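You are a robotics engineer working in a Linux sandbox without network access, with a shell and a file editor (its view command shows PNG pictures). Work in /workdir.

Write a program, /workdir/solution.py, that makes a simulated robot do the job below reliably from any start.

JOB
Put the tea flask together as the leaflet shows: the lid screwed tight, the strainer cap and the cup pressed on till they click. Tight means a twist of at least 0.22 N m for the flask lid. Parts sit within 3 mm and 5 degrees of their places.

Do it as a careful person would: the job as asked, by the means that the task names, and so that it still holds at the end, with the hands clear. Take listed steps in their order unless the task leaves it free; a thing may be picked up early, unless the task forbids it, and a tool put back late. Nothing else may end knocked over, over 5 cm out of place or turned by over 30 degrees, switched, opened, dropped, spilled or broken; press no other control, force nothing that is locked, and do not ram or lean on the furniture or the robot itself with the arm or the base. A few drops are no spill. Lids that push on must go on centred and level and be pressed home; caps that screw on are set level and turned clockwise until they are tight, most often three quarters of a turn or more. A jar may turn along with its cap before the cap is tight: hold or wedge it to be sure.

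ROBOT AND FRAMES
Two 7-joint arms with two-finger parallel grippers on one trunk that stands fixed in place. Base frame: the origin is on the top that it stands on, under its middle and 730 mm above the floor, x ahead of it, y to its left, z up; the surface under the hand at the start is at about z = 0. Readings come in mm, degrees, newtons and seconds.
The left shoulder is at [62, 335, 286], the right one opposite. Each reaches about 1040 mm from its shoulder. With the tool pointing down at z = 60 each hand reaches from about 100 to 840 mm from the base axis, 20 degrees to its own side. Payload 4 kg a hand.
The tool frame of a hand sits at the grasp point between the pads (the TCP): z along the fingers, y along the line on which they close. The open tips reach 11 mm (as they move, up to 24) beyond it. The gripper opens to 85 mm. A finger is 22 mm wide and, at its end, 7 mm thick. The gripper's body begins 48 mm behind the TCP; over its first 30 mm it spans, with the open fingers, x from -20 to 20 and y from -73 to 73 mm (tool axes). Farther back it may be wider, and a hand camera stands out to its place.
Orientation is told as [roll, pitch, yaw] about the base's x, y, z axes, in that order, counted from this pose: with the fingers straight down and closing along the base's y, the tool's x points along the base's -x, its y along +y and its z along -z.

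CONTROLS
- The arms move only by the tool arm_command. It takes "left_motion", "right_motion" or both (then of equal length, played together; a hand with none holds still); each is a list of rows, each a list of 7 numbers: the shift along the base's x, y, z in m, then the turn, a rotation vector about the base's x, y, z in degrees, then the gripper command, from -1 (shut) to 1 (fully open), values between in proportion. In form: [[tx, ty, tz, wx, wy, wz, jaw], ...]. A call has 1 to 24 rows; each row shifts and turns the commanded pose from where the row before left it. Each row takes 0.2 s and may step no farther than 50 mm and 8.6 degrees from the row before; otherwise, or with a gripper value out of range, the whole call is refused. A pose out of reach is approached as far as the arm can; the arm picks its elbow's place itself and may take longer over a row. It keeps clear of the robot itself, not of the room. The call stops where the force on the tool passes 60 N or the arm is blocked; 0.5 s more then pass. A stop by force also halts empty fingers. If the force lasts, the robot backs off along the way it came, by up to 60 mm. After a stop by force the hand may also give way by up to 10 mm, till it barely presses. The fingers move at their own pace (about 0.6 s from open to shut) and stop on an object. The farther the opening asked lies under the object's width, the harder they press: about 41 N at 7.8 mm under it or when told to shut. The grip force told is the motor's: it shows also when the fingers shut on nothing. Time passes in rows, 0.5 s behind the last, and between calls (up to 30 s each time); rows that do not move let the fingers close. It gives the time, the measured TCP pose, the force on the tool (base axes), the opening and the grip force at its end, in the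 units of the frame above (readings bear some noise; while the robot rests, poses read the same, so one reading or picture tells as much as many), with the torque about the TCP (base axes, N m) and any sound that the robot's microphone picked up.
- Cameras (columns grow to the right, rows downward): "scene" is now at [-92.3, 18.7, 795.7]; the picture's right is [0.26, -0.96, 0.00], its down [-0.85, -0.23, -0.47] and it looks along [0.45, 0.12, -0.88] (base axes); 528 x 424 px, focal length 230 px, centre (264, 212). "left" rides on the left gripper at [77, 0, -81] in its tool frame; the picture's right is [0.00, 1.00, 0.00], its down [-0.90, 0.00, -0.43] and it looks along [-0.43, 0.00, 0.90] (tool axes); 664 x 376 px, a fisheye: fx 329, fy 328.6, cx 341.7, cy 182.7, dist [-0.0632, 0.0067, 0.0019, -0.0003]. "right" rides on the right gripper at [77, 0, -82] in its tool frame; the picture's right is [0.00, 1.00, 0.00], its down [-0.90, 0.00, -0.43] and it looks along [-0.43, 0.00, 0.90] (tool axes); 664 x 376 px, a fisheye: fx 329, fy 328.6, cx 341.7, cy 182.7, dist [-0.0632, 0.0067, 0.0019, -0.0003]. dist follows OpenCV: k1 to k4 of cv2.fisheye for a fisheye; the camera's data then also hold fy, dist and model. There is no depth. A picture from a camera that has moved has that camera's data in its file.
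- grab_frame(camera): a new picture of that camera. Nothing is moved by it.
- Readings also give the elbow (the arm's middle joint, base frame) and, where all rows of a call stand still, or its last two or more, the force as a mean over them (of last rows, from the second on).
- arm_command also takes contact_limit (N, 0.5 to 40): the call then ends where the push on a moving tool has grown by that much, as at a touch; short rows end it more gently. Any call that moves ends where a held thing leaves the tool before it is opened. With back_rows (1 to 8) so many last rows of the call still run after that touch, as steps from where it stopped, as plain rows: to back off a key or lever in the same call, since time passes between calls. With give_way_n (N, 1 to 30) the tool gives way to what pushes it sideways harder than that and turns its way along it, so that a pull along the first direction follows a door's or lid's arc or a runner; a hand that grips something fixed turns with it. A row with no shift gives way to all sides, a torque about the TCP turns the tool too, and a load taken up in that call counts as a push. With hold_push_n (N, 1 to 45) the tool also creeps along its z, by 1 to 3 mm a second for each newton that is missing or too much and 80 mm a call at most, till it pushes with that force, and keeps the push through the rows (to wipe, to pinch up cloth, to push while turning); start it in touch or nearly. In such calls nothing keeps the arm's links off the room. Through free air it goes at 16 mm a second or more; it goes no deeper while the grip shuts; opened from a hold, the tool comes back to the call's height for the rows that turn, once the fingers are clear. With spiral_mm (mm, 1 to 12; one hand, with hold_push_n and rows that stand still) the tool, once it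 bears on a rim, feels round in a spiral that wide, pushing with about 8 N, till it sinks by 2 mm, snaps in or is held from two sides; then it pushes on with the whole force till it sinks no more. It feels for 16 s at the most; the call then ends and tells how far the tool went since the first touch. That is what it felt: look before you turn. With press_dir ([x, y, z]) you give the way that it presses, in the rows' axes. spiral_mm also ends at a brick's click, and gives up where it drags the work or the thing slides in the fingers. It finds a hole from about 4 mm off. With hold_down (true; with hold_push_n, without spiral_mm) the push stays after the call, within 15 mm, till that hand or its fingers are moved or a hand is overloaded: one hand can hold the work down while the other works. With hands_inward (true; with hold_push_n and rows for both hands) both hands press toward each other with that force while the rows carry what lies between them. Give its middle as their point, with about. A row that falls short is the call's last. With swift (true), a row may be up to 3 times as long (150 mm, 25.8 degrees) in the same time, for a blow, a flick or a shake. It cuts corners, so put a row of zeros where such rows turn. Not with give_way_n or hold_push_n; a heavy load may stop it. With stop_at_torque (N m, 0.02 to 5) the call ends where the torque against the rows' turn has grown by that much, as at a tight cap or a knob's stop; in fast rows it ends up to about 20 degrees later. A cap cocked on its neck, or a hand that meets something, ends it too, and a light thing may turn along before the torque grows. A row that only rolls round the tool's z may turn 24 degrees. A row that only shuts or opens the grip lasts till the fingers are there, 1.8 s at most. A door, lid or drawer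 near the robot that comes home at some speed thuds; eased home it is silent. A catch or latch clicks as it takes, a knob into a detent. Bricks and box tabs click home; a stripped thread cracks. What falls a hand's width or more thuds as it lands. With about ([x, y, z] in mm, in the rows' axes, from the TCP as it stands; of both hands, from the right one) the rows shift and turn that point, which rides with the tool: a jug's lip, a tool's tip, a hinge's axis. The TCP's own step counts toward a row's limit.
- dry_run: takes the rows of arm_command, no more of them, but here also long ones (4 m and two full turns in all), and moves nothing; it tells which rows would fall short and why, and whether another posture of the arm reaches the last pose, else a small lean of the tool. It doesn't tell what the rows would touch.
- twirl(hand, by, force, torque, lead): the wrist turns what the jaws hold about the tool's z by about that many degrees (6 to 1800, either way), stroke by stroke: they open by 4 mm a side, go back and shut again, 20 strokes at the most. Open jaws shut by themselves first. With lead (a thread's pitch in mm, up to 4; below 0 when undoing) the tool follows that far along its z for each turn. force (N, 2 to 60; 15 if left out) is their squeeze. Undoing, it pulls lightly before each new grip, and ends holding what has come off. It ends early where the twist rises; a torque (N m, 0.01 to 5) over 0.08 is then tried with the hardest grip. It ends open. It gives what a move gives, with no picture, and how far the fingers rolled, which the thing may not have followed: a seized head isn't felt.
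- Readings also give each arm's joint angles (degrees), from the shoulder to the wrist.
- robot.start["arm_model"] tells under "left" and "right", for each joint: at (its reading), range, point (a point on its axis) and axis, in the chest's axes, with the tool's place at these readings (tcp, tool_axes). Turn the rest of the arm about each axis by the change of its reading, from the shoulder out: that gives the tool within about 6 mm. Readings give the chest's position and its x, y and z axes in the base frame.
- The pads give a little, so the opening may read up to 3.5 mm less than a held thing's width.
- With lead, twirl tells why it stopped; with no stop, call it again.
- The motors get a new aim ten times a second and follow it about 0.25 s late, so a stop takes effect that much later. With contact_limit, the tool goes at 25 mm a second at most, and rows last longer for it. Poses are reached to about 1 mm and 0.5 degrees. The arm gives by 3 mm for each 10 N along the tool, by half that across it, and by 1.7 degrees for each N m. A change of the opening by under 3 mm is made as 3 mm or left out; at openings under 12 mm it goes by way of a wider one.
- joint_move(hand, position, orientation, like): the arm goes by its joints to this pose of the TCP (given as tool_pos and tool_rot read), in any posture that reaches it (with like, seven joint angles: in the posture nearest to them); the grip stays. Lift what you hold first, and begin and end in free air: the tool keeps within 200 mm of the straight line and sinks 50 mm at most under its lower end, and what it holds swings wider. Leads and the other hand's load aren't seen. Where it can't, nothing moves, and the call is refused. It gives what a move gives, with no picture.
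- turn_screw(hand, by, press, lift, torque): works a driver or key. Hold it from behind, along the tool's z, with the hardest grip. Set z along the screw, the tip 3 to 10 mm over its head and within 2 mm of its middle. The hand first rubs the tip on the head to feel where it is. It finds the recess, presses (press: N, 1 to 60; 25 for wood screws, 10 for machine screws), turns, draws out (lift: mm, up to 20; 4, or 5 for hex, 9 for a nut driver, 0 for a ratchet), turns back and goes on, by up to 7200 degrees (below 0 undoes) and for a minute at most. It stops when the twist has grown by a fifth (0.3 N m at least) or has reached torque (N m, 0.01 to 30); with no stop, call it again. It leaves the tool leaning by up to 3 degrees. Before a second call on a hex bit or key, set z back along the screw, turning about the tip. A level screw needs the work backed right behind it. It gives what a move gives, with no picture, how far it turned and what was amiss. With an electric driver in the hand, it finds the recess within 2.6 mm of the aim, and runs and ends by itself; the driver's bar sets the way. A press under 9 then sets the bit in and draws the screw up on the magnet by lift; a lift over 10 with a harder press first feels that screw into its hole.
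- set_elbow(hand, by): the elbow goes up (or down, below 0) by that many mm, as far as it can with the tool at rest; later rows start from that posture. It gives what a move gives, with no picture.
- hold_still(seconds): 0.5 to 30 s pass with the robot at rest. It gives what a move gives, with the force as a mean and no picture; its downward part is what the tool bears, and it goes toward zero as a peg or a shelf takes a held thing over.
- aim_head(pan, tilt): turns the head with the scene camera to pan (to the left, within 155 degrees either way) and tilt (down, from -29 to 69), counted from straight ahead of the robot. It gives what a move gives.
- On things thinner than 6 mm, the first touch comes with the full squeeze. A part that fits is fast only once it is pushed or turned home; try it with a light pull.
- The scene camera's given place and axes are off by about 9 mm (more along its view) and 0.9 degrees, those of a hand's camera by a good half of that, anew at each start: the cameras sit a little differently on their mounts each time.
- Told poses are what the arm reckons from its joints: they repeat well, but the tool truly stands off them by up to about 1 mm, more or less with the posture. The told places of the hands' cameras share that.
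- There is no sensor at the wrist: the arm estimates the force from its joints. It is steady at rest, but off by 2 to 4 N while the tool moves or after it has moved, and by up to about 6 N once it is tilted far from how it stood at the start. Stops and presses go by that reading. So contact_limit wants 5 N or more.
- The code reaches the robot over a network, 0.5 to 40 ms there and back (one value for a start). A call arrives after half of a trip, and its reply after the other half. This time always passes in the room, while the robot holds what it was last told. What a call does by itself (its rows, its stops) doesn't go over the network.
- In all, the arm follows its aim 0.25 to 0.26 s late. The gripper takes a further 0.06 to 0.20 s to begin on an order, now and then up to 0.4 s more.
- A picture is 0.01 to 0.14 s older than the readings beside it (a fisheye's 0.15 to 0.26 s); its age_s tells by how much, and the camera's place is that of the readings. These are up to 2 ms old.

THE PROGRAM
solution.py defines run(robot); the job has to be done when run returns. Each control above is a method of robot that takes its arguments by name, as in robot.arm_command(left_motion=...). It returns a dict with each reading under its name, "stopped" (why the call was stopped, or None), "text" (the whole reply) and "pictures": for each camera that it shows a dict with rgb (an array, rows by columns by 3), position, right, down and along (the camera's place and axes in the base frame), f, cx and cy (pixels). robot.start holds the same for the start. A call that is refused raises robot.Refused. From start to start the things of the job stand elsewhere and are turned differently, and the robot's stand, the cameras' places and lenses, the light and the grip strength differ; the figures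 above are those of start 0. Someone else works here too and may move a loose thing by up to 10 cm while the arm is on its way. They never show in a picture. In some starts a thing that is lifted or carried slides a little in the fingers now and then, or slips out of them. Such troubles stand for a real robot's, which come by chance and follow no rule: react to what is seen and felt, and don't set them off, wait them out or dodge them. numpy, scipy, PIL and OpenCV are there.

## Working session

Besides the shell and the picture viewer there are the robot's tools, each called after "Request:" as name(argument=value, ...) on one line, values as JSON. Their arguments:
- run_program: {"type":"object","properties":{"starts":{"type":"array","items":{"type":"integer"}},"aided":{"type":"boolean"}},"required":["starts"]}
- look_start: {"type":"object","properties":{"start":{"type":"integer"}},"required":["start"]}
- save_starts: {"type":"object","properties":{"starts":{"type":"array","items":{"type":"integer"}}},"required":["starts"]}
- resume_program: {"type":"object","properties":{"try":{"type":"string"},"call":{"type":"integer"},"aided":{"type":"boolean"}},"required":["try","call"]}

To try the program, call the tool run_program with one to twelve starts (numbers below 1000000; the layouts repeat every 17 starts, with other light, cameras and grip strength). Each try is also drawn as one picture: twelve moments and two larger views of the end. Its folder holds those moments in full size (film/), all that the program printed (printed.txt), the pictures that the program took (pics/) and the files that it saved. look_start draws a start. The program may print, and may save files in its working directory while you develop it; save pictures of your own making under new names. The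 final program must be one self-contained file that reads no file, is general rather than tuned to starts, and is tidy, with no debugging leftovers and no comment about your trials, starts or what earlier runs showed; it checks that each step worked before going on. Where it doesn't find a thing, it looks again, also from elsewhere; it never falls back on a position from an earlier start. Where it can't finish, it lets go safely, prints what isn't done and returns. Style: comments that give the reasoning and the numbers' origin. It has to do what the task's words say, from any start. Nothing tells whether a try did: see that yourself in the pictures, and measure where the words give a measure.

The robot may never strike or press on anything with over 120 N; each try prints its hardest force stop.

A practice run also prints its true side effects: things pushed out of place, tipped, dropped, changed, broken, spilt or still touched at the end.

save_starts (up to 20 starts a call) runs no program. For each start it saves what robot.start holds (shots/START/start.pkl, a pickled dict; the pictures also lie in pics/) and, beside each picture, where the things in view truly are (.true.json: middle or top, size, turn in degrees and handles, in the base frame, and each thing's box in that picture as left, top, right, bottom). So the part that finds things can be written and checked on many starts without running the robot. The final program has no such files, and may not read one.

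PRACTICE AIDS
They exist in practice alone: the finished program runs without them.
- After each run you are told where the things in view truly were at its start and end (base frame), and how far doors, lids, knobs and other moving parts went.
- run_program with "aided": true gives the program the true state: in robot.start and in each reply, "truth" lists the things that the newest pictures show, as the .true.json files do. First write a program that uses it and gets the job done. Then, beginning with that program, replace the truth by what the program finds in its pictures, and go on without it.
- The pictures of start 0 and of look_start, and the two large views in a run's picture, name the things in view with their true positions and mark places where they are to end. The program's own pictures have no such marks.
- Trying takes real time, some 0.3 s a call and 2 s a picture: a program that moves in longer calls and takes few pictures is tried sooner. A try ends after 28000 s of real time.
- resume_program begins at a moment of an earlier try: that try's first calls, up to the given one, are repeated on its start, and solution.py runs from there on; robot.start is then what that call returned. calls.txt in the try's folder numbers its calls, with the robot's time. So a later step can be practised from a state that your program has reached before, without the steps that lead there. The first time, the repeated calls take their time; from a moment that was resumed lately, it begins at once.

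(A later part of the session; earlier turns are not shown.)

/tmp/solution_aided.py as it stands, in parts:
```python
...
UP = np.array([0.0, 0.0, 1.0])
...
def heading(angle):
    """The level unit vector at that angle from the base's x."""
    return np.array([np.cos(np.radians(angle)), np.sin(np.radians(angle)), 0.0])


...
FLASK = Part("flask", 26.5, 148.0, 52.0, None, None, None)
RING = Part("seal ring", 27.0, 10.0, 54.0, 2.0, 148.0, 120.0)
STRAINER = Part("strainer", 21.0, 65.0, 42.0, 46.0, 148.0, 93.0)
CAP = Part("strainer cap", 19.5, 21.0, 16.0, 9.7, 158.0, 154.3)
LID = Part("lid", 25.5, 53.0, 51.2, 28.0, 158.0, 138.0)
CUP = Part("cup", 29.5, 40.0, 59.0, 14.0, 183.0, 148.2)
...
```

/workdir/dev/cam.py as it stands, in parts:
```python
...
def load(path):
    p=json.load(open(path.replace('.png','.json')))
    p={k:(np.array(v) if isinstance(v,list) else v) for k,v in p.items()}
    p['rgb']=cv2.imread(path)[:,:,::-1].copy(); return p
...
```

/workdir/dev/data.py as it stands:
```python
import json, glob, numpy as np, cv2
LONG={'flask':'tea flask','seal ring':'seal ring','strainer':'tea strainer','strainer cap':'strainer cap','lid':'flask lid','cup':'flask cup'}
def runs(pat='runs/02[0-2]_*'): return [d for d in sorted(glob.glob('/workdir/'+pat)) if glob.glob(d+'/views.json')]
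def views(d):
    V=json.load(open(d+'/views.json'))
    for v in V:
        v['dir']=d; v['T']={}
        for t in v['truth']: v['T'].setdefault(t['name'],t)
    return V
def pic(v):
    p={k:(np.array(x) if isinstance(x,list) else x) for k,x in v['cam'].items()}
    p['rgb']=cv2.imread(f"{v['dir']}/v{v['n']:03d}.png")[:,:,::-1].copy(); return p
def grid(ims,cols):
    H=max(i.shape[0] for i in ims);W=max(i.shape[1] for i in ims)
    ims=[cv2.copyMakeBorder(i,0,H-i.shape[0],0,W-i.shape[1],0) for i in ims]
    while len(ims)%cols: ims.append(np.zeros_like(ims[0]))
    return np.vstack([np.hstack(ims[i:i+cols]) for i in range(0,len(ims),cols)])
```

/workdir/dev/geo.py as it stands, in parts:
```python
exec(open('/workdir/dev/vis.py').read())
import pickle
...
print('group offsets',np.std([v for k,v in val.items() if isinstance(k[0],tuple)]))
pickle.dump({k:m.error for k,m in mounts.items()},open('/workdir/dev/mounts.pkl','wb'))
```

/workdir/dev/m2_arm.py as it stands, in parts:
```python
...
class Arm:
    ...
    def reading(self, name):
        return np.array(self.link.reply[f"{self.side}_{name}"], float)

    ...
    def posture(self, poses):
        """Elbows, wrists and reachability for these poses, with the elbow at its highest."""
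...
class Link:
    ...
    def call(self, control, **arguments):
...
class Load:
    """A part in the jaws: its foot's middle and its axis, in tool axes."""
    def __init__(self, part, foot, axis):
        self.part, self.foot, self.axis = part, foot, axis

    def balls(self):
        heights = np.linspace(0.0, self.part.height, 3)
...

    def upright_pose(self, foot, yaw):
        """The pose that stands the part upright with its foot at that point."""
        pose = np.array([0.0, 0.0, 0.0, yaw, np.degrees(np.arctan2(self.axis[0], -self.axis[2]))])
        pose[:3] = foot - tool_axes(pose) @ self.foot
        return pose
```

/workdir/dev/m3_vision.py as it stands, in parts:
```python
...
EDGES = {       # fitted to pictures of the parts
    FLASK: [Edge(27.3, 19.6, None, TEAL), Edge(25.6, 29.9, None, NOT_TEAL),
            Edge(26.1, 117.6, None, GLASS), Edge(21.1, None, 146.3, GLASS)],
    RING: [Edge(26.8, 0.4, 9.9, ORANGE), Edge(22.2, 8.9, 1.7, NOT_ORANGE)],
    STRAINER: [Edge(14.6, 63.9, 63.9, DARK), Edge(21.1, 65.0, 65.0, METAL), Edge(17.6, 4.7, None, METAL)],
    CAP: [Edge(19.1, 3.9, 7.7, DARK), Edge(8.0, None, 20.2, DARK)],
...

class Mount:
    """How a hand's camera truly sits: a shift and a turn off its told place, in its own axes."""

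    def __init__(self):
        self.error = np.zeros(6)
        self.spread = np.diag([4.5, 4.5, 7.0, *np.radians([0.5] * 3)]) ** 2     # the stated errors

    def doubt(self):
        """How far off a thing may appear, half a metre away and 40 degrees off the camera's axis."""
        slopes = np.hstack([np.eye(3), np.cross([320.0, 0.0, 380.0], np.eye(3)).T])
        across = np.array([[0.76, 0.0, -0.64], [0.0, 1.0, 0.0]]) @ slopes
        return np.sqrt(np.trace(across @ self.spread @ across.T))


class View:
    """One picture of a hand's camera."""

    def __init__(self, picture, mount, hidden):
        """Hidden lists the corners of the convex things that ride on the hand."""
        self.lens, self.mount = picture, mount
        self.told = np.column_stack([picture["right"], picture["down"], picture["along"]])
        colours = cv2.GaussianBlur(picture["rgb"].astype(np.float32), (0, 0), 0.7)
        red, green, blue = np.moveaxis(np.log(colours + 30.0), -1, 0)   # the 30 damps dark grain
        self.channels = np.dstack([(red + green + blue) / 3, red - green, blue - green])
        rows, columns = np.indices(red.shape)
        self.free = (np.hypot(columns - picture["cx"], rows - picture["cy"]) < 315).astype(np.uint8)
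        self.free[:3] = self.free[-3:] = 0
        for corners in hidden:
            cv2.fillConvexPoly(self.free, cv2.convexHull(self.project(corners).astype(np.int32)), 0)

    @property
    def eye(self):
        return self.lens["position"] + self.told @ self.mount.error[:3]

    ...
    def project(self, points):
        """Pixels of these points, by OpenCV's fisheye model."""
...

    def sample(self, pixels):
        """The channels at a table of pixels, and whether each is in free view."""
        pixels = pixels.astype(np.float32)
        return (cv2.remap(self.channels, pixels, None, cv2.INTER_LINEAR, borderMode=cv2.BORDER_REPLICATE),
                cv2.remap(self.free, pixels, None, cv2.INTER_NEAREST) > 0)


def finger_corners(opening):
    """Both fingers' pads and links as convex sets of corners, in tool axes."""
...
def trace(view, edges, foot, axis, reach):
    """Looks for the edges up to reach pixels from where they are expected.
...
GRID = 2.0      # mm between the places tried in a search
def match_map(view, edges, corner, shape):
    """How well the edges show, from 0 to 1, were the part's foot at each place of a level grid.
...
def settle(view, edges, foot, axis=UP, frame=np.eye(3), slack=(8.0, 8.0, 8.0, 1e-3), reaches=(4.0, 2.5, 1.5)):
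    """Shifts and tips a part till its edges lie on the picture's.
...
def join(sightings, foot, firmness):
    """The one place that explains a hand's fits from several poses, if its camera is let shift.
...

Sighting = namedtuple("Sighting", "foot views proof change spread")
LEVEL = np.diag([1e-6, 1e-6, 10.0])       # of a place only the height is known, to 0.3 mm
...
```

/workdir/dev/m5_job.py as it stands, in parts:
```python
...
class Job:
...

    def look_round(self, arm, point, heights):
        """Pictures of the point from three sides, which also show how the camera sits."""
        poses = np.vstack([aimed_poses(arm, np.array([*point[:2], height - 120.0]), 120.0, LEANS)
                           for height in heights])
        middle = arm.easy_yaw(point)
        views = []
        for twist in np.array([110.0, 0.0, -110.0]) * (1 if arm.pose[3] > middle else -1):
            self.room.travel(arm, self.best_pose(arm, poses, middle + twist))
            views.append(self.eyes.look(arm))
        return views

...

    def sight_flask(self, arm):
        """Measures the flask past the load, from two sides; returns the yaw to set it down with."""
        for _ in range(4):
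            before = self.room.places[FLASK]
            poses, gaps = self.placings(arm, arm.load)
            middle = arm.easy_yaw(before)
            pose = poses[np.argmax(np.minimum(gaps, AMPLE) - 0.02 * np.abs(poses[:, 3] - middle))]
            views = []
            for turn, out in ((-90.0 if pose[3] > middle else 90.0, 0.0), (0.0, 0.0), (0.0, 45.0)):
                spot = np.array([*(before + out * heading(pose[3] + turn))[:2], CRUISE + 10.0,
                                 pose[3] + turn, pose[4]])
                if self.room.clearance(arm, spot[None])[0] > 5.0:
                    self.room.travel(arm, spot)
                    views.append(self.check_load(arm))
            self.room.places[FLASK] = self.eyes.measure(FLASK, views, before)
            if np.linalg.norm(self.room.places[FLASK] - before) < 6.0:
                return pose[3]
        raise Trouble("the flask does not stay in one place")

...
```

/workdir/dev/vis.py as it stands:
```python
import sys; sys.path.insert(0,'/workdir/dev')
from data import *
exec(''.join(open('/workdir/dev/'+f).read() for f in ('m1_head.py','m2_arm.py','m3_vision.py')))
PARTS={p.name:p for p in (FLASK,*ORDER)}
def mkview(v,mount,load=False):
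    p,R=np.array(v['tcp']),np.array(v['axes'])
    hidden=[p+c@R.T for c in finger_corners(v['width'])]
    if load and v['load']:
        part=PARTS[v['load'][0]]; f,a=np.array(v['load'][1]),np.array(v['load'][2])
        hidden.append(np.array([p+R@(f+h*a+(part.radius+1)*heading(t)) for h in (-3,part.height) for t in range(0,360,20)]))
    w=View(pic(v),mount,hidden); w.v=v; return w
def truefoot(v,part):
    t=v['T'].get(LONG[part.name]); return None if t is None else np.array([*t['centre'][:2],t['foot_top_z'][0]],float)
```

View /tmp/a.png

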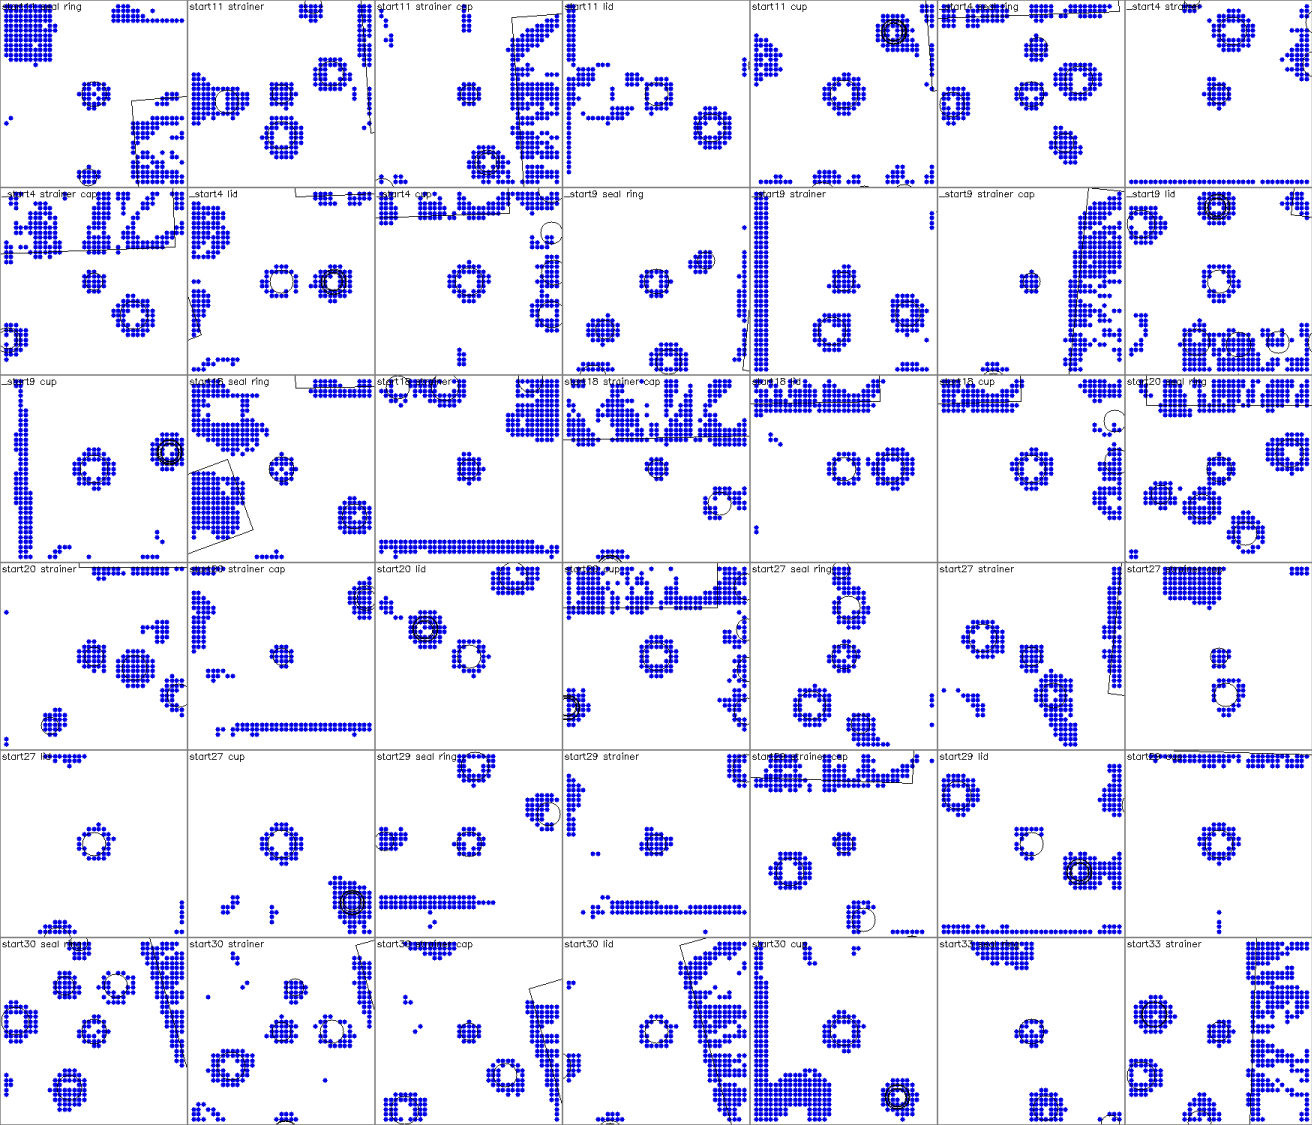

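```bash
cd /workdir/dev && cp m3_vision.py m3_old.py && cp m4_room.py m4_old.py && cp m5_job.py m5_old.py && python3 - <<'E'
s=open('m3_vision.py').read()
i=s.index('Sighting = namedtuple')
s=s[:i]+'''def blemish(view, foot):
    """How far the lid's top is from a plain disc; a glass or cup of its size shows a rim and a bottom."""
    offsets = np.arange(6.0, 33.0)[:, None, None] * [heading(angle) for angle in range(0, 360, 12)]
    light = view.sample(view.project(foot + LID.height * UP + offsets))[0][..., 0]
    face = (offsets[:14] + UP).reshape(-1, 3)
    rough = np.std(light[:14].ravel() - face @ np.linalg.lstsq(face, light[:14].ravel(), rcond=None)[0])
    rim = np.minimum(light[11:14].mean(axis=0), light[24:].mean(axis=0)) - light[15:23].min(axis=0)
    return rough + 0.2 * max(np.median(rim) - 0.05, 0.0)


Sighting = namedtuple("Sighting", "foot views proof change spread")
LEVEL = np.diag([1e-6, 1e-6, 10.0])       # of a place only the height is known, to 0.3 mm


def measure(part, views, guess, firmness=LEVEL):
    """Where a part stands, near guess, by those of one hand's views that agree on it."""
    reach = int((5.0 + 2.0 * views[0].mount.doubt()) / GRID)
    corner = guess - GRID * np.array([reach, reach, 0])
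    sightings, chances = [], 0.0
    for view in views:
        match, seen = match_map(view, EDGES[part], corner, (2 * reach + 1, 2 * reach + 1))
        if seen[reach, reach] > 0.5:
            chances += view.nearness(*guess[:2])
            peak = corner + GRID * np.array([*np.unravel_index(match.argmax(), match.shape), 0])
            fit = settle(view, EDGES[part], peak)
            if fit.share > 0.25:
                sightings.append((view, fit))
    while sightings:
        foot, change, spread, misses = join(sightings, guess, firmness)
        if misses.max() < 14.0:
            proof = sum(fit.share * view.nearness(*guess[:2]) for view, fit in sightings) / (chances + 0.2)
            if part is LID:       # its own blemish is about 0.01, that of a glass or cup over 0.04
                proof /= 1.0 + (np.median([blemish(view, fit.foot) for view, fit in sightings]) / 0.033) ** 4
            return Sighting(foot, [view for view, _ in sightings], proof, change, spread)
        del sightings[np.argmax(misses)]
    return Sighting(guess, [], 0.0, None, None)


def search(part, views, around, reach):
    """Likely places of a part's foot, level with around and within reach of it; the likeliest first."""
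    xs, ys = (around[i] + np.arange(-reach, reach + 1.0, GRID) for i in (0, 1))
    total, chances = np.zeros((2, len(xs), len(ys)))
    for view in views:
        i, j = (np.flatnonzero(np.abs(line - view.eye[k]) < 560.0) for k, line in enumerate((xs, ys)))
        if len(i) and len(j):
            match, seen = match_map(view, EDGES[part], (xs[i[0]], ys[j[0]], around[2]), (len(i), len(j)))
            size = 2 * max(1, round(view.mount.doubt() / GRID)) + 1
            match = cv2.dilate(match, cv2.getStructuringElement(cv2.MORPH_ELLIPSE, (size, size)))
            nearness = view.nearness(xs[i, None], ys[None, j])
            total[np.ix_(i, j)] += nearness * match
            chances[np.ix_(i, j)] += nearness * seen
    votes = cv2.GaussianBlur(total / (chances + 0.7), (0, 0), 1.0)
    i, j = np.nonzero((votes == ndimage.maximum_filter(votes, 15)) & (votes > 0.05))
    return [np.array([xs[i[k]], ys[j[k]], around[2]]) for k in np.argsort(-votes[i, j])]


def footprints(views, around):
    """Where something stands round a place: the cells 30 over the table that no view sees bare table through."""
    span = np.arange(-200.0, 201.0, 10.0)
    cells = np.dstack([*np.meshgrid(around[0] + span, around[1] + span), np.full((len(span),) * 2, 30.0)])
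    seen, bare = np.zeros((2, len(span), len(span)))
    for view in views:
        slope = np.linalg.norm(np.gradient(cv2.GaussianBlur(view.channels, (0, 0), 1.0), axis=(0, 1)), axis=(0, 3))
        plain = cv2.distanceTransform((slope < 0.03).astype(np.uint8), cv2.DIST_L2, 3)
        plain, free = view.sample(view.project(cells), plain)
        seen += free
        bare += free & (plain * np.linalg.norm(cells - view.eye, axis=-1) / view.lens["f"] > 10.0)
    return cells[(seen >= 2) & (bare == 0)][:, :2]


class Eyes:
    """The hands' cameras. Each part seen from several sides also teaches how the camera sits."""

    def __init__(self, link):
        self.link = link
        self.mounts = {"left": Mount(), "right": Mount()}

    def look(self, arm):
        self.link.call("hold_still", seconds=0.5)     # a fisheye's picture is up to 0.26 s old
        picture = self.link.call("grab_frame", camera=arm.side)["pictures"][arm.side]
        position, axes = arm.measured()
        view = View(picture, self.mounts[arm.side])
        for corners in finger_corners(arm.reading("width")):
            view.hide(position + corners @ axes.T)
        return view

    def find(self, part, views, around, reach, taken=()):
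        """The foot of the part, or None if it does not show well; places taken are passed over."""
        hands = [[view for view in views if view.mount is mount] for mount in self.mounts.values()]
        guesses = [guess for guess in search(part, views, around, reach)
                   if all(np.linalg.norm((guess - place)[:2]) > 38.0 for place in taken)]
        sightings = [measure(part, own, guess) for guess in guesses[:8] for own in hands if own]
        best = max(sightings, key=lambda sighting: sighting.proof * min(len(sighting.views), 2), default=None)
        if best is None or best.proof < PROOF[part] or len(best.views) < min(len(views), 2):
            return None
        if len(best.views) > 1:
            best.views[0].mount.learn(best.change, best.spread)
        return best.foot

    def follow_load(self, arm, view):
        """Updates where the load sits in the jaws, and hides it in the view.

        The first picture, taken before the part is lifted, fixes how its true place looks to
        this camera. Later ones show by how much it has slid along its axis or tipped since.
        """
        load, (position, axes) = arm.load, arm.measured()
        edges, first = EDGES[load.part], load.bias is None
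        foot, axis = position + axes @ (load.foot + (0.0 if first else load.bias)), axes @ load.axis
        if first:
            starts, slack = foot + np.outer(np.arange(-8.0, 9.0, 2.0), axes[:, 0]), (3.0, 1.0, 0.4, 1e-3)
        else:
            starts, slack = foot + np.outer(np.arange(-14.0, 15.0, 2.0), axis), (0.4, 0.3, 3.0, 1e-3)
        fits = [settle(view, edges, start, axis, axes, slack) for start in starts]
        fit = max(fits, key=lambda fit: fit.share - 0.004 * np.linalg.norm(fit.foot - foot))
        seen = (fit.foot - position) @ axes
        if fit.share > 0.3:
            if first and abs(seen[0] - load.foot[0]) > 2.0:     # it was pushed after the last look
                load.foot[0] = seen[0]
            load.bias = seen - load.foot if first else load.bias
            load.foot = seen - load.bias
        elif first:
            load.bias = np.zeros(3)
        view.hide(position + load.corners() @ axes.T)
'''
s=s.replace('''class Mount:''','''# The least share of its edges that has to fit for a part to count as seen.
PROOF = {FLASK: 0.25, RING: 0.35, STRAINER: 0.35, CAP: 0.35, LID: 0.35, CUP: 0.35}


class Mount:''')
s=s.replace('''    def doubt(self):''','''    def learn(self, change, spread):
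        """Some doubt is always kept, as the arm's own error changes with its posture."""
        self.error = self.error + change
        self.spread = spread + np.diag([0.1] * 3 + [np.radians(0.02)] * 3) ** 2

    def doubt(self):''')
s=s.replace('''    def __init__(self, picture, mount, hidden):
        """Hidden lists the corners of the convex things that ride on the hand."""
''','''    def __init__(self, picture, mount):
''')
s=s.replace('''        for corners in hidden:
            cv2.fillConvexPoly(self.free, cv2.convexHull(self.project(corners).astype(np.int32)), 0)
''','''
    def hide(self, corners):
        """Leaves out what lies behind a convex thing that rides on the hand."""
        cv2.fillConvexPoly(self.free, cv2.convexHull(self.project(corners).astype(np.int32)), 0)
''')
s=s.replace('''    def sample(self, pixels):
        """The channels at a table of pixels, and whether each is in free view."""
        pixels = pixels.astype(np.float32)
        return (cv2.remap(self.channels, pixels,''','''    def sample(self, pixels, layer=None):
        """The channels, or another layer, at a table of pixels, and whether each is in free view."""
        pixels, layer = pixels.astype(np.float32), self.channels if layer is None else layer
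        return (cv2.remap(layer, pixels,''')
open('m3_vision.py','w').write(s)

s=open('m2_arm.py').read()
s=s.replace('''        self.part, self.foot, self.axis = part, foot, axis
''','''        self.part, self.foot, self.axis = part, foot, axis
        self.bias = None       # by how much the hand's camera sees the foot off its true place
''')
s=s.replace('''    def upright_pose(self''','''    def corners(self):
        return np.array([self.foot + height * self.axis + (self.part.radius + 1.0) * heading(angle)
                         for height in (-3.0, self.part.height) for angle in range(0, 360, 20)])

    def upright_pose(self''')
open('m2_arm.py','w').write(s)
s=open('vis.py').read()
s=s.replace("w=View(pic(v),mount,hidden); w.v=v; return w","w=View(pic(v),mount); [w.hide(h) for h in hidden]; w.v=v; return w")
open('vis.py','w').write(s)
E
cat > /tmp/e.py <<'E'
# offline replay of the logged aided runs through Eyes
exec(open('/workdir/dev/vis.py').read())
import time,itertools
np.set_printoptions(precision=1,suppress=True,linewidth=170)
class A:
    def __init__(s,v,load): s.v=v; s.load=load; s.side=v['side']
    def measured(s): return np.array(s.v['tcp']),np.array(s.v['axes'])
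_m=measure; last=[]
def measure(*a,**k):
    r=_m(*a,**k); last.append(r); return r
def rep(tag,part,f,v):
    t=truefoot(v,part); b=sorted(last,key=lambda s:-s.proof*min(len(s.views),2)); 
    good=[s for s in b if t is not None and np.linalg.norm((s.foot-t)[:2])<15]; bad=[s for s in b if t is None or np.linalg.norm((s.foot-t)[:2])>=15]
    last.clear()
    return f"{tag}:"+('NONE' if f is None else '?' if t is None else '%.1f,%.1f'%tuple((f-t)[:2]))+(' %.2f/%d'%(good[0].proof,len(good[0].views)) if good else ' -')+(' (%.2f/%d)'%(bad[0].proof,len(bad[0].views)) if bad and bad[0].proof>.2 else '')
for d in runs(sys.argv[1]):
    V=views(d); E=Eyes(None); W=lambda v,l=False: mkview(v,E.mounts[v['side']],l); print(d[-11:]); places={}
    ws=[W(v) for v in V[:8]]; o=[]
    for part in (CUP,RING,CAP,STRAINER,LID,FLASK):
        f=E.find(part,ws,np.array([400.,0,0]),900,places.values()); v=[v for v in V[:8] if truefoot(v,part) is not None][-1]; o.append(rep(part.name[-3:],part,f,v))
        if f is not None: places[part]=f
    print('  S',' | '.join(o)); ws=[W(v) for v in V[8:11]]; o=[]
    for part in list(places):
        f=E.find(part,ws,places[part],130,[p for k,p in places.items() if k is not part]); v=[v for v in V[:11] if truefoot(v,part) is not None][-1]; o.append(rep(part.name[-3:],part,f,v))
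        if f is not None: places[part]=f
    print('  O',' | '.join(o),[round(float(m.doubt()),1) for m in E.mounts.values()]); o=[]; load=None
    for key,g in itertools.groupby(V[11:],lambda v:(tuple(v['tag']),v['part'],bool(v['load']))):
        g=list(g); tag,part,ld=key; part=PARTS.get(part); v=g[-1]
        if tag[:2]==('look_round','inspect'):
            if o: print('   ',' | '.join(o)); o=[]
            f=E.find(part,[W(v) for v in g[:3]],places[part],130,[p for k,p in places.items() if k is not part]); o.append(rep(part.name[-3:],part,f,v)); load=None
            if f is not None: places[part]=f
        elif tag[0]=='fetch' and not ld:
            f=E.find(part,[W(v)],places[part],12); o.append(rep('hov',part,f,v))
        elif ld:
            ws=[]; s=[]
            for v in g:
                p,R=np.array(v['tcp']),np.array(v['axes'])
                if load is None: load=Load(part,(places.pop(part)-p)@R*[1,0,1],UP@R)
                w=W(v); E.follow_load(A(v,load),w); ws.append(w); t=v['T'].get(LONG[part.name])
                e=load.foot+load.axis*part.height/2-(np.array(t['centre'])-p)@R if t else np.zeros(3); s.append('%.1f,%.1f'%(e[0],e[2]))
            o.append(('b%s '%load.bias if tag[0]=='fetch' else '')+' '.join(s))
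            if 'sight_flask' in tag:
                f=E.find(FLASK,ws,places[FLASK],20); o.append(rep('F',FLASK,f,v))
    print('   ',' | '.join(o))
E
cd /workdir; time python3 /tmp/e.py 'runs/021_*'
```

```text
021_start11
  S cup:-0.3,4.5 0.79/2 (0.39/4) | ing:0.9,-1.2 0.81/4 | cap:2.0,-1.0 0.79/4 (0.46/2) | ner:2.6,3.4 0.88/2 (0.53/2) | lid:1.3,6.6 0.84/2 | ask:3.7,-0.1 0.64/4
  O cup:1.8,-1.8 0.77/3 | ing:0.3,2.0 0.76/2 | cap:0.9,0.2 0.78/3 | ner:1.3,-1.8 0.78/3 | lid:0.6,-2.4 0.85/2 | ask:0.8,-0.7 0.53/3 [4.3, 5.5]
    ask:-0.0,-0.7 0.62/3
    ing:1.3,-0.0 0.82/3 | hov:1.2,-0.4 0.73/1 | b[-0.5  0.5 -0.8] 1.3,-0.3 | 0.7,-0.8 | 0.4,-0.5 1.5,-0.5 1.4,-0.9 | F:-0.2,0.1 0.59/3 | 0.8,-0.4 1.2,-0.5
    ner:0.6,-1.0 0.74/3 | hov:0.8,-1.1 0.67/1 | b[-1.  -0.1  0.1] 0.8,0.2 | 0.7,0.3 | 0.4,-0.4 0.3,-0.2 0.4,0.0 | F:NONE 0.18/1 | 1.1,-0.1 0.5,0.1
    cap:1.0,0.1 0.81/3 | hov:0.4,0.8 0.80/1 | b[-0.8 -0.4 -0. ] 0.8,0.6 | 0.4,0.5 | -0.2,-0.3 0.5,1.1 0.2,1.0 | F:NONE - | -0.4,0.5 -0.6,1.5
    lid:-0.2,-0.8 0.51/3 | hov:NONE 0.33/1 | b[-0.8 -0.2 -0.2] 0.3,0.5 | 0.1,0.1 | 0.3,-0.2 0.6,-0.8 0.6,-0.0 | F:0.4,-0.6 0.30/2 | 0.9,0.2 1.0,0.5
    cup:-0.5,0.9 0.78/3 | hov:1.6,3.1 0.72/1 | b[ 1.3 -0.1  0.2] 0.2,-0.1 | 0.5,0.8 | 0.5,0.7 0.7,-0.5 -0.0,-0.1 | F:NONE 0.00/0 | 0.2,0.0 0.1,-0.4
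/021_start4
  S cup:5.9,3.3 0.84/3 (0.36/2) | ing:-2.0,0.3 0.79/4 | cap:4.9,6.4 0.79/3 (0.35/3) | ner:-3.0,0.6 0.75/3 (0.50/3) | lid:-6.2,4.2 0.70/2 (0.25/3) | ask:-2.1,2.6 0.51/3
  O cup:2.3,-1.0 0.76/2 | ing:-0.6,-1.4 0.65/3 | cap:0.2,1.4 0.74/3 (0.33/2) | ner:1.1,-3.6 0.54/2 | lid:-7.2,-0.9 0.60/2 | ask:-3.4,-0.5 0.47/3 [5.4, 3.9]
    ask:-1.1,-0.4 0.45/3
    ing:-1.1,-1.5 0.67/3 | hov:-0.7,-1.3 0.70/1 | b[ 0.6  0.2 -1.8] -1.7,-0.2 | -1.3,-1.2 | -0.8,-0.5 -0.1,-1.3 -0.7,-1.6 | F:NONE 0.25/2 | -0.6,-2.2 -0.1,-2.2
    ner:NONE 0.34/2 | hov:-0.5,-1.8 0.54/1 | b[-1.6  0.7 -1.3] -0.7,0.4 | 0.5,-0.6 | 0.4,-0.2 0.9,-1.1 1.1,-2.1 | F:NONE 0.15/1 | 1.4,-1.5 1.0,-1.6
    cap:-1.0,-1.1 0.74/3 | hov:-0.2,-1.4 0.75/1 | b[-1.1  0.1 -0.4] -0.7,0.4 | -0.8,-0.4 | -1.0,0.3 -0.2,-1.6 -0.5,-1.8 | F:NONE - | -1.6,-1.8 -2.1,-0.2
    lid:-0.7,-2.5 0.36/2 | hov:NONE 0.23/1 | b[-0.  -1.8 -1.3] -1.5,0.4 | -0.3,-0.7 | 0.1,-0.6 -0.5,-2.0 -0.9,-1.2 | F:NONE 0.12/1 | -1.3,-1.2 -1.2,-0.9
    cup:-1.0,-1.5 0.73/3 | hov:-1.1,-1.0 0.66/1 | b[-0.1  0.2 -1.8] -1.6,0.1 | -1.1,-0.9 | -0.2,-0.1 -0.6,-1.4 -0.3,-1.4 | F:NONE - | -0.0,-1.6 -0.1,-1.7
/021_start9
  S cup:-1.4,-2.6 0.87/4 (0.37/2) | ing:-1.9,-0.2 0.82/3 | cap:-1.3,0.2 0.81/3 (0.33/3) | ner:-2.5,-2.0 0.82/4 (0.47/3) | lid:0.3,-1.8 0.64/2 | ask:-2.1,-2.3 0.46/2
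  O cup:-1.1,-1.8 0.77/3 | ing:-1.3,0.7 0.79/3 | cap:-0.1,1.4 0.74/2 (0.31/2) | ner:-1.7,-0.6 0.74/3 | lid:0.9,-1.0 0.77/2 | ask:-0.4,0.2 0.45/2 [4.1, 9.5]
    ask:-0.6,-0.2 0.64/3
    ing:-1.5,-0.6 0.83/3 | hov:NONE - | b[0. 0. 0.] -78.1,-0.0 | -78.3,0.1 | -77.6,6.5 -78.1,6.3 -78.3,6.7 | F:-1.2,0.1 0.41/2 | -77.5,6.7 -77.7,6.7
    ner:-1.5,-0.4 0.68/3 | hov:-0.5,2.3 0.63/1 | b[ 0.4  0.1 -0.2] -0.7,0.3 | -0.2,-1.0 | 0.5,0.2 -0.4,-0.5 -0.1,-0.4 | F:-1.6,0.7 0.30/2 | -0.1,-1.0 -0.2,-1.3
    cap:-1.2,0.2 0.82/3 | hov:0.7,1.4 0.79/1 | b[ 0.3  0.4 -0.3] -0.4,0.5 | -0.6,-0.5 | 1.1,0.2 -0.0,-0.5 -0.4,-0.1 | F:NONE 0.14/1 | -0.8,-0.4 -1.9,0.1
    lid:-0.7,-0.1 0.52/2 | hov:0.3,0.2 0.50/1 | b[ 0.9  0.4 -0.3] -1.5,0.7 | -0.8,0.3 | -0.2,-0.5 -0.7,-0.8 -1.3,-0.5 | F:-1.5,-0.3 0.30/2 | -0.9,0.1 -0.8,0.1
    cup:-0.4,-0.4 0.75/3 | hov:-0.1,0.5 0.76/1 | b[ 0.   0.1 -0.9] 1.4,0.1 | 1.2,-0.5 | 3.0,-1.4 2.1,-1.1 2.1,-1.3 | F:NONE - | 1.5,-1.1 1.8,-1.8
real	0m52.356s
user	0m50.040s
sys	0m2.429s
```

```bash
cd /workdir && cat > dev/ov.py <<'E'
def overlay(w,part,foot,half=70,zoom=2,axis=UP,edges=None):
    im=cv2.resize(w.lens['rgb'][:,:,::-1],None,fx=zoom,fy=zoom,interpolation=cv2.INTER_CUBIC)
    im[cv2.resize(w.free,None,fx=zoom,fy=zoom,interpolation=cv2.INTER_NEAREST)==0]//=2
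    pts,n,f,s,k=trace(w,edges or EDGES[part],foot,axis,1.5); px=w.project(foot+pts)
    for p,ss,ff in list(zip(px,s,f))[::2]: cv2.circle(im,tuple(((p+.5)*zoom).astype(int).tolist()),1,(0,255,0) if ss>.5 and abs(ff)<1 else (0,0,255),-1)
    c=((w.project(foot+part.height*.6*axis)+.5)*zoom).astype(int); h=half*zoom
    return cv2.copyMakeBorder(im,h,h,h,h,0)[max(c[1],0):c[1]+2*h,max(c[0],0):c[0]+2*h].copy()
E
cat > /tmp/o.py <<'E'
exec(open('/workdir/dev/vis.py').read()); exec(open('/workdir/dev/ov.py').read())
import pickle; M=pickle.load(open('/workdir/dev/mounts.pkl','rb'))
d='/workdir/runs/021_start4'; V=views(d); ims=[]
ms={s:Mount() for s in('left','right')}
for s in ms:
    if (d,s) in M: ms[s].error=np.array(M[d,s]); ms[s].spread*=0.01
for v in V:
    part=None
    if 'sight_flask' in v['tag']: part=FLASK
    elif v['tag'][:2]==['look_round','inspect'] and v['part'] in('strainer','lid'): part=PARTS[v['part']]
    if part:
        w=mkview(v,ms[v['side']],True); f=truefoot(v,part); fit=settle(w,EDGES[part],f)
        im=overlay(w,part,fit.foot,55); cv2.putText(im,'%d %.2f %s'%(v['n'],fit.share,np.round(fit.foot-f,1)),(2,12),0,.4,(255,0,0)); ims.append(im)
cv2.imwrite('/tmp/a.png',grid(ims,6))
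E
python3 /tmp/o.py
```

```text
(no output)
```

View /tmp/a.png

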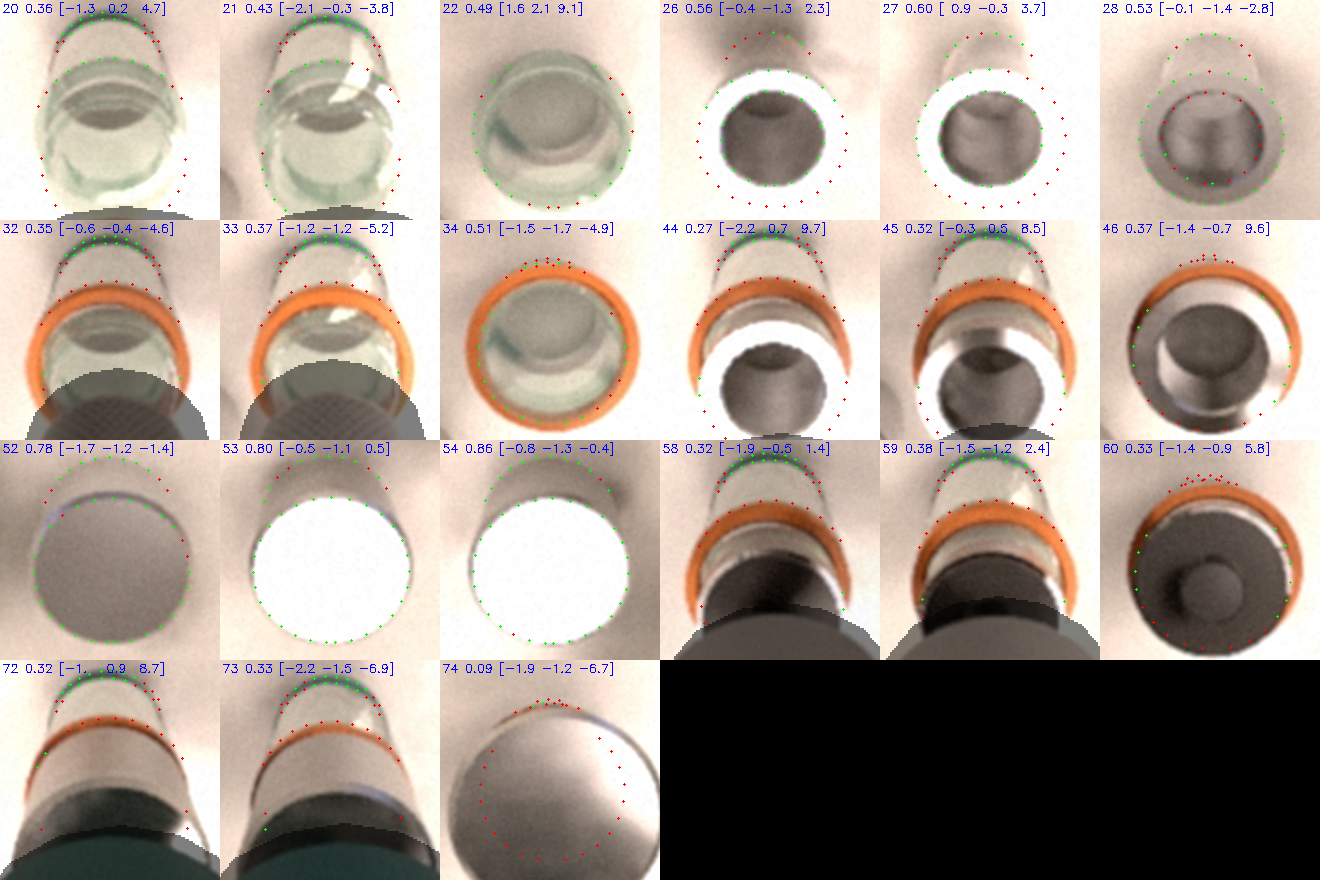

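```bash
cd /workdir && for d in runs/021_* runs/022_*; do echo $d; grep -E "stroke" $d/printed.txt | python3 -c "
import sys,re
for l in sys.stdin:
    b=re.findall(r'\[([^\[\]]*)\]',l); m=re.search(r'\] (-?[\d.]+) \(',l); t=re.search(r'total (\S+)',l)
    print('  ',l.split()[1],'z',b[0].split()[2],'Fz',b[1].split()[2],'M',b[2],'mean',m.group(1),'tot',t.group(1))
" | tail -n +2; done
```

```text
runs/021_start11
   1 z 160. Fz 10.9 M  0.06 -0.04  0.04  0.02  0.06  0.05 mean 0.03 tot 346.0
   2 z 154.3 Fz 42.4 M  0.03 -0.02  0.07  0.05  0.16  0.07 mean 0.06 tot 517.0
   3 z 152.5 Fz 41. M 0.14 0.06 0.09 0.09 0.09 0.21 mean 0.11 tot 694.0
   4 z 151.4 Fz 41.3 M 0.46 0.45 0.49 0.52 0.51 0.38 mean 0.47 tot 725.0
   5 z 150.5 Fz 40.8 M 0.41 0.54 0.45 0.44 0.55 0.44 mean 0.47 tot 726.0
runs/021_start4
   1 z 160.1 Fz 13.2 M 0.5  0.49 0.42 0.34 0.42 0.46 mean 0.44 tot 346.0
   2 z 154.5 Fz 40.4 M 0.2  0.16 0.23 0.27 0.31 0.16 mean 0.22 tot 517.0
   3 z 151.6 Fz 45.3 M 0.28 0.23 0.2  0.16 0.21 0.35 mean 0.24 tot 694.0
   4 z 150.6 Fz 40.8 M 0.63 0.7  0.79 0.69 0.65 0.4  mean 0.64 tot 726.0
   5 z 150.7 Fz 41.2 M 0.66 0.73 0.79 0.67 0.75 0.76 mean 0.73 tot 726.0
runs/021_start9
   1 z 160.8 Fz 11.9 M -0.2  -0.08 -0.06 -0.11 -0.13 -0.02 mean -0.1 tot 312.0
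   2 z 153.6 Fz 42. M -0.1  -0.13 -0.05 -0.08 -0.07 -0.04 mean -0.08 tot 481.0
   3 z 152.6 Fz 42.4 M -0.22 -0.15 -0.17 -0.24 -0.15 -0.07 mean -0.17 tot 650.0
   4 z 152.3 Fz 44.2 M 0.13 0.23 0.17 0.19 0.22 0.35 mean 0.22 tot 725.0
   5 z 152.3 Fz 41. M 0.28 0.23 0.1  0.12 0.33 0.31 mean 0.23 tot 726.0
runs/022_start18
   1 z 158.8 Fz 11.7 M 0.13 0.21 0.1  0.18 0.06 0.1  mean 0.13 tot 346.0
   2 z 152.5 Fz 43.3 M 0.11 0.04 0.06 0.13 0.12 0.16 mean 0.1 tot 519.0
   3 z 151.6 Fz 43.8 M 0.1  0.12 0.1  0.07 0.13 0.07 mean 0.1 tot 691.0
   4 z 150.7 Fz 43.4 M 0.71 0.65 0.59 0.45 0.49 0.54 mean 0.57 tot 724.0
   5 z 150.8 Fz 43.7 M 0.48 0.46 0.58 0.5  0.58 0.55 mean 0.52 tot 725.0
runs/022_start20
   1 z 160.3 Fz 14.4 M  0.02 -0.03  0.03  0.09  0.14  0.07 mean 0.05 tot 339.0
   2 z 154.1 Fz 42.1 M -0.08  0.08  0.1  -0.02  0.12  0.01 mean 0.04 tot 512.0
   3 z 151.3 Fz 41.4 M  0.02  0.29  0.1   0.06  0.01 -0.06 mean 0.07 tot 687.0
   4 z 150.2 Fz 41.9 M 0.38 0.53 0.6  0.48 0.36 0.5  mean 0.48 tot 724.0
   5 z 150.3 Fz 42.6 M 0.46 0.47 0.54 0.51 0.54 0.38 mean 0.48 tot 724.0
runs/022_start27
   1 z 159.6 Fz 11.6 M -0.15 -0.17 -0.04 -0.24 -0.21 -0.18 mean -0.16 tot 341.0
   2 z 153.8 Fz 39.9 M -0.13 -0.22 -0.38 -0.2  -0.21 -0.29 mean -0.24 tot 511.0
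   3 z 151.9 Fz 42.4 M -0.3  -0.16 -0.19 -0.2  -0.16 -0.19 mean -0.2 tot 687.0
   4 z 150.8 Fz 45.2 M 0.21 0.25 0.27 0.15 0.47 0.35 mean 0.28 tot 725.0
   5 z 150.1 Fz 43.3 M 0.17 0.22 0.22 0.31 0.32 0.28 mean 0.25 tot 726.0
runs/022_start29
   1 z 159.6 Fz 12.2 M  0.06  0.04  0.08 -0.01  0.01  0.02 mean 0.03 tot 345.0
   2 z 153.2 Fz 39.8 M  0.    0.05 -0.11  0.02 -0.16 -0.02 mean -0.04 tot 518.0
   3 z 151.6 Fz 41.3 M  0.04  0.15  0.05 -0.03 -0.11 -0.1  mean -0.0 tot 689.0
   4 z 152.4 Fz 43.7 M 0.32 0.42 0.55 0.42 0.54 0.52 mean 0.46 tot 724.0
   5 z 151. Fz 39.8 M 0.46 0.4  0.37 0.43 0.51 0.51 mean 0.45 tot 725.0
runs/022_start30
   1 z 161. Fz 9.6 M 0.02 0.12 0.17 0.07 0.07 0.18 mean 0.1 tot 347.0
   2 z 152.9 Fz 42. M 0.15 0.21 0.14 0.17 0.18 0.08 mean 0.16 tot 521.0
   3 z 152.2 Fz 42.1 M 0.16 0.04 0.09 0.08 0.08 0.06 mean 0.08 tot 693.0
   4 z 150.8 Fz 42.6 M 0.57 0.54 0.61 0.46 0.58 0.58 mean 0.56 tot 725.0
   5 z 150.6 Fz 42.8 M 0.63 0.49 0.64 0.52 0.53 0.47 mean 0.55 tot 726.0
runs/022_start33
   1 z 160.2 Fz 9.5 M  0.03 -0.03  0.02  0.05 -0.01  0.   mean 0.01 tot 336.0
   2 z 152.9 Fz 42.2 M  0.09 -0.03  0.13  0.06  0.   -0.02 mean 0.04 tot 508.0
   3 z 151.4 Fz 41. M 0.13 0.13 0.1  0.11 0.02 0.   mean 0.08 tot 679.0
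   4 z 151. Fz 41.3 M 0.36 0.34 0.34 0.33 0.3  0.42 mean 0.35 tot 725.0
   5 z 151. Fz 39.3 M 0.56 0.51 0.42 0.5  0.38 0.38 mean 0.46 tot 726.0
```

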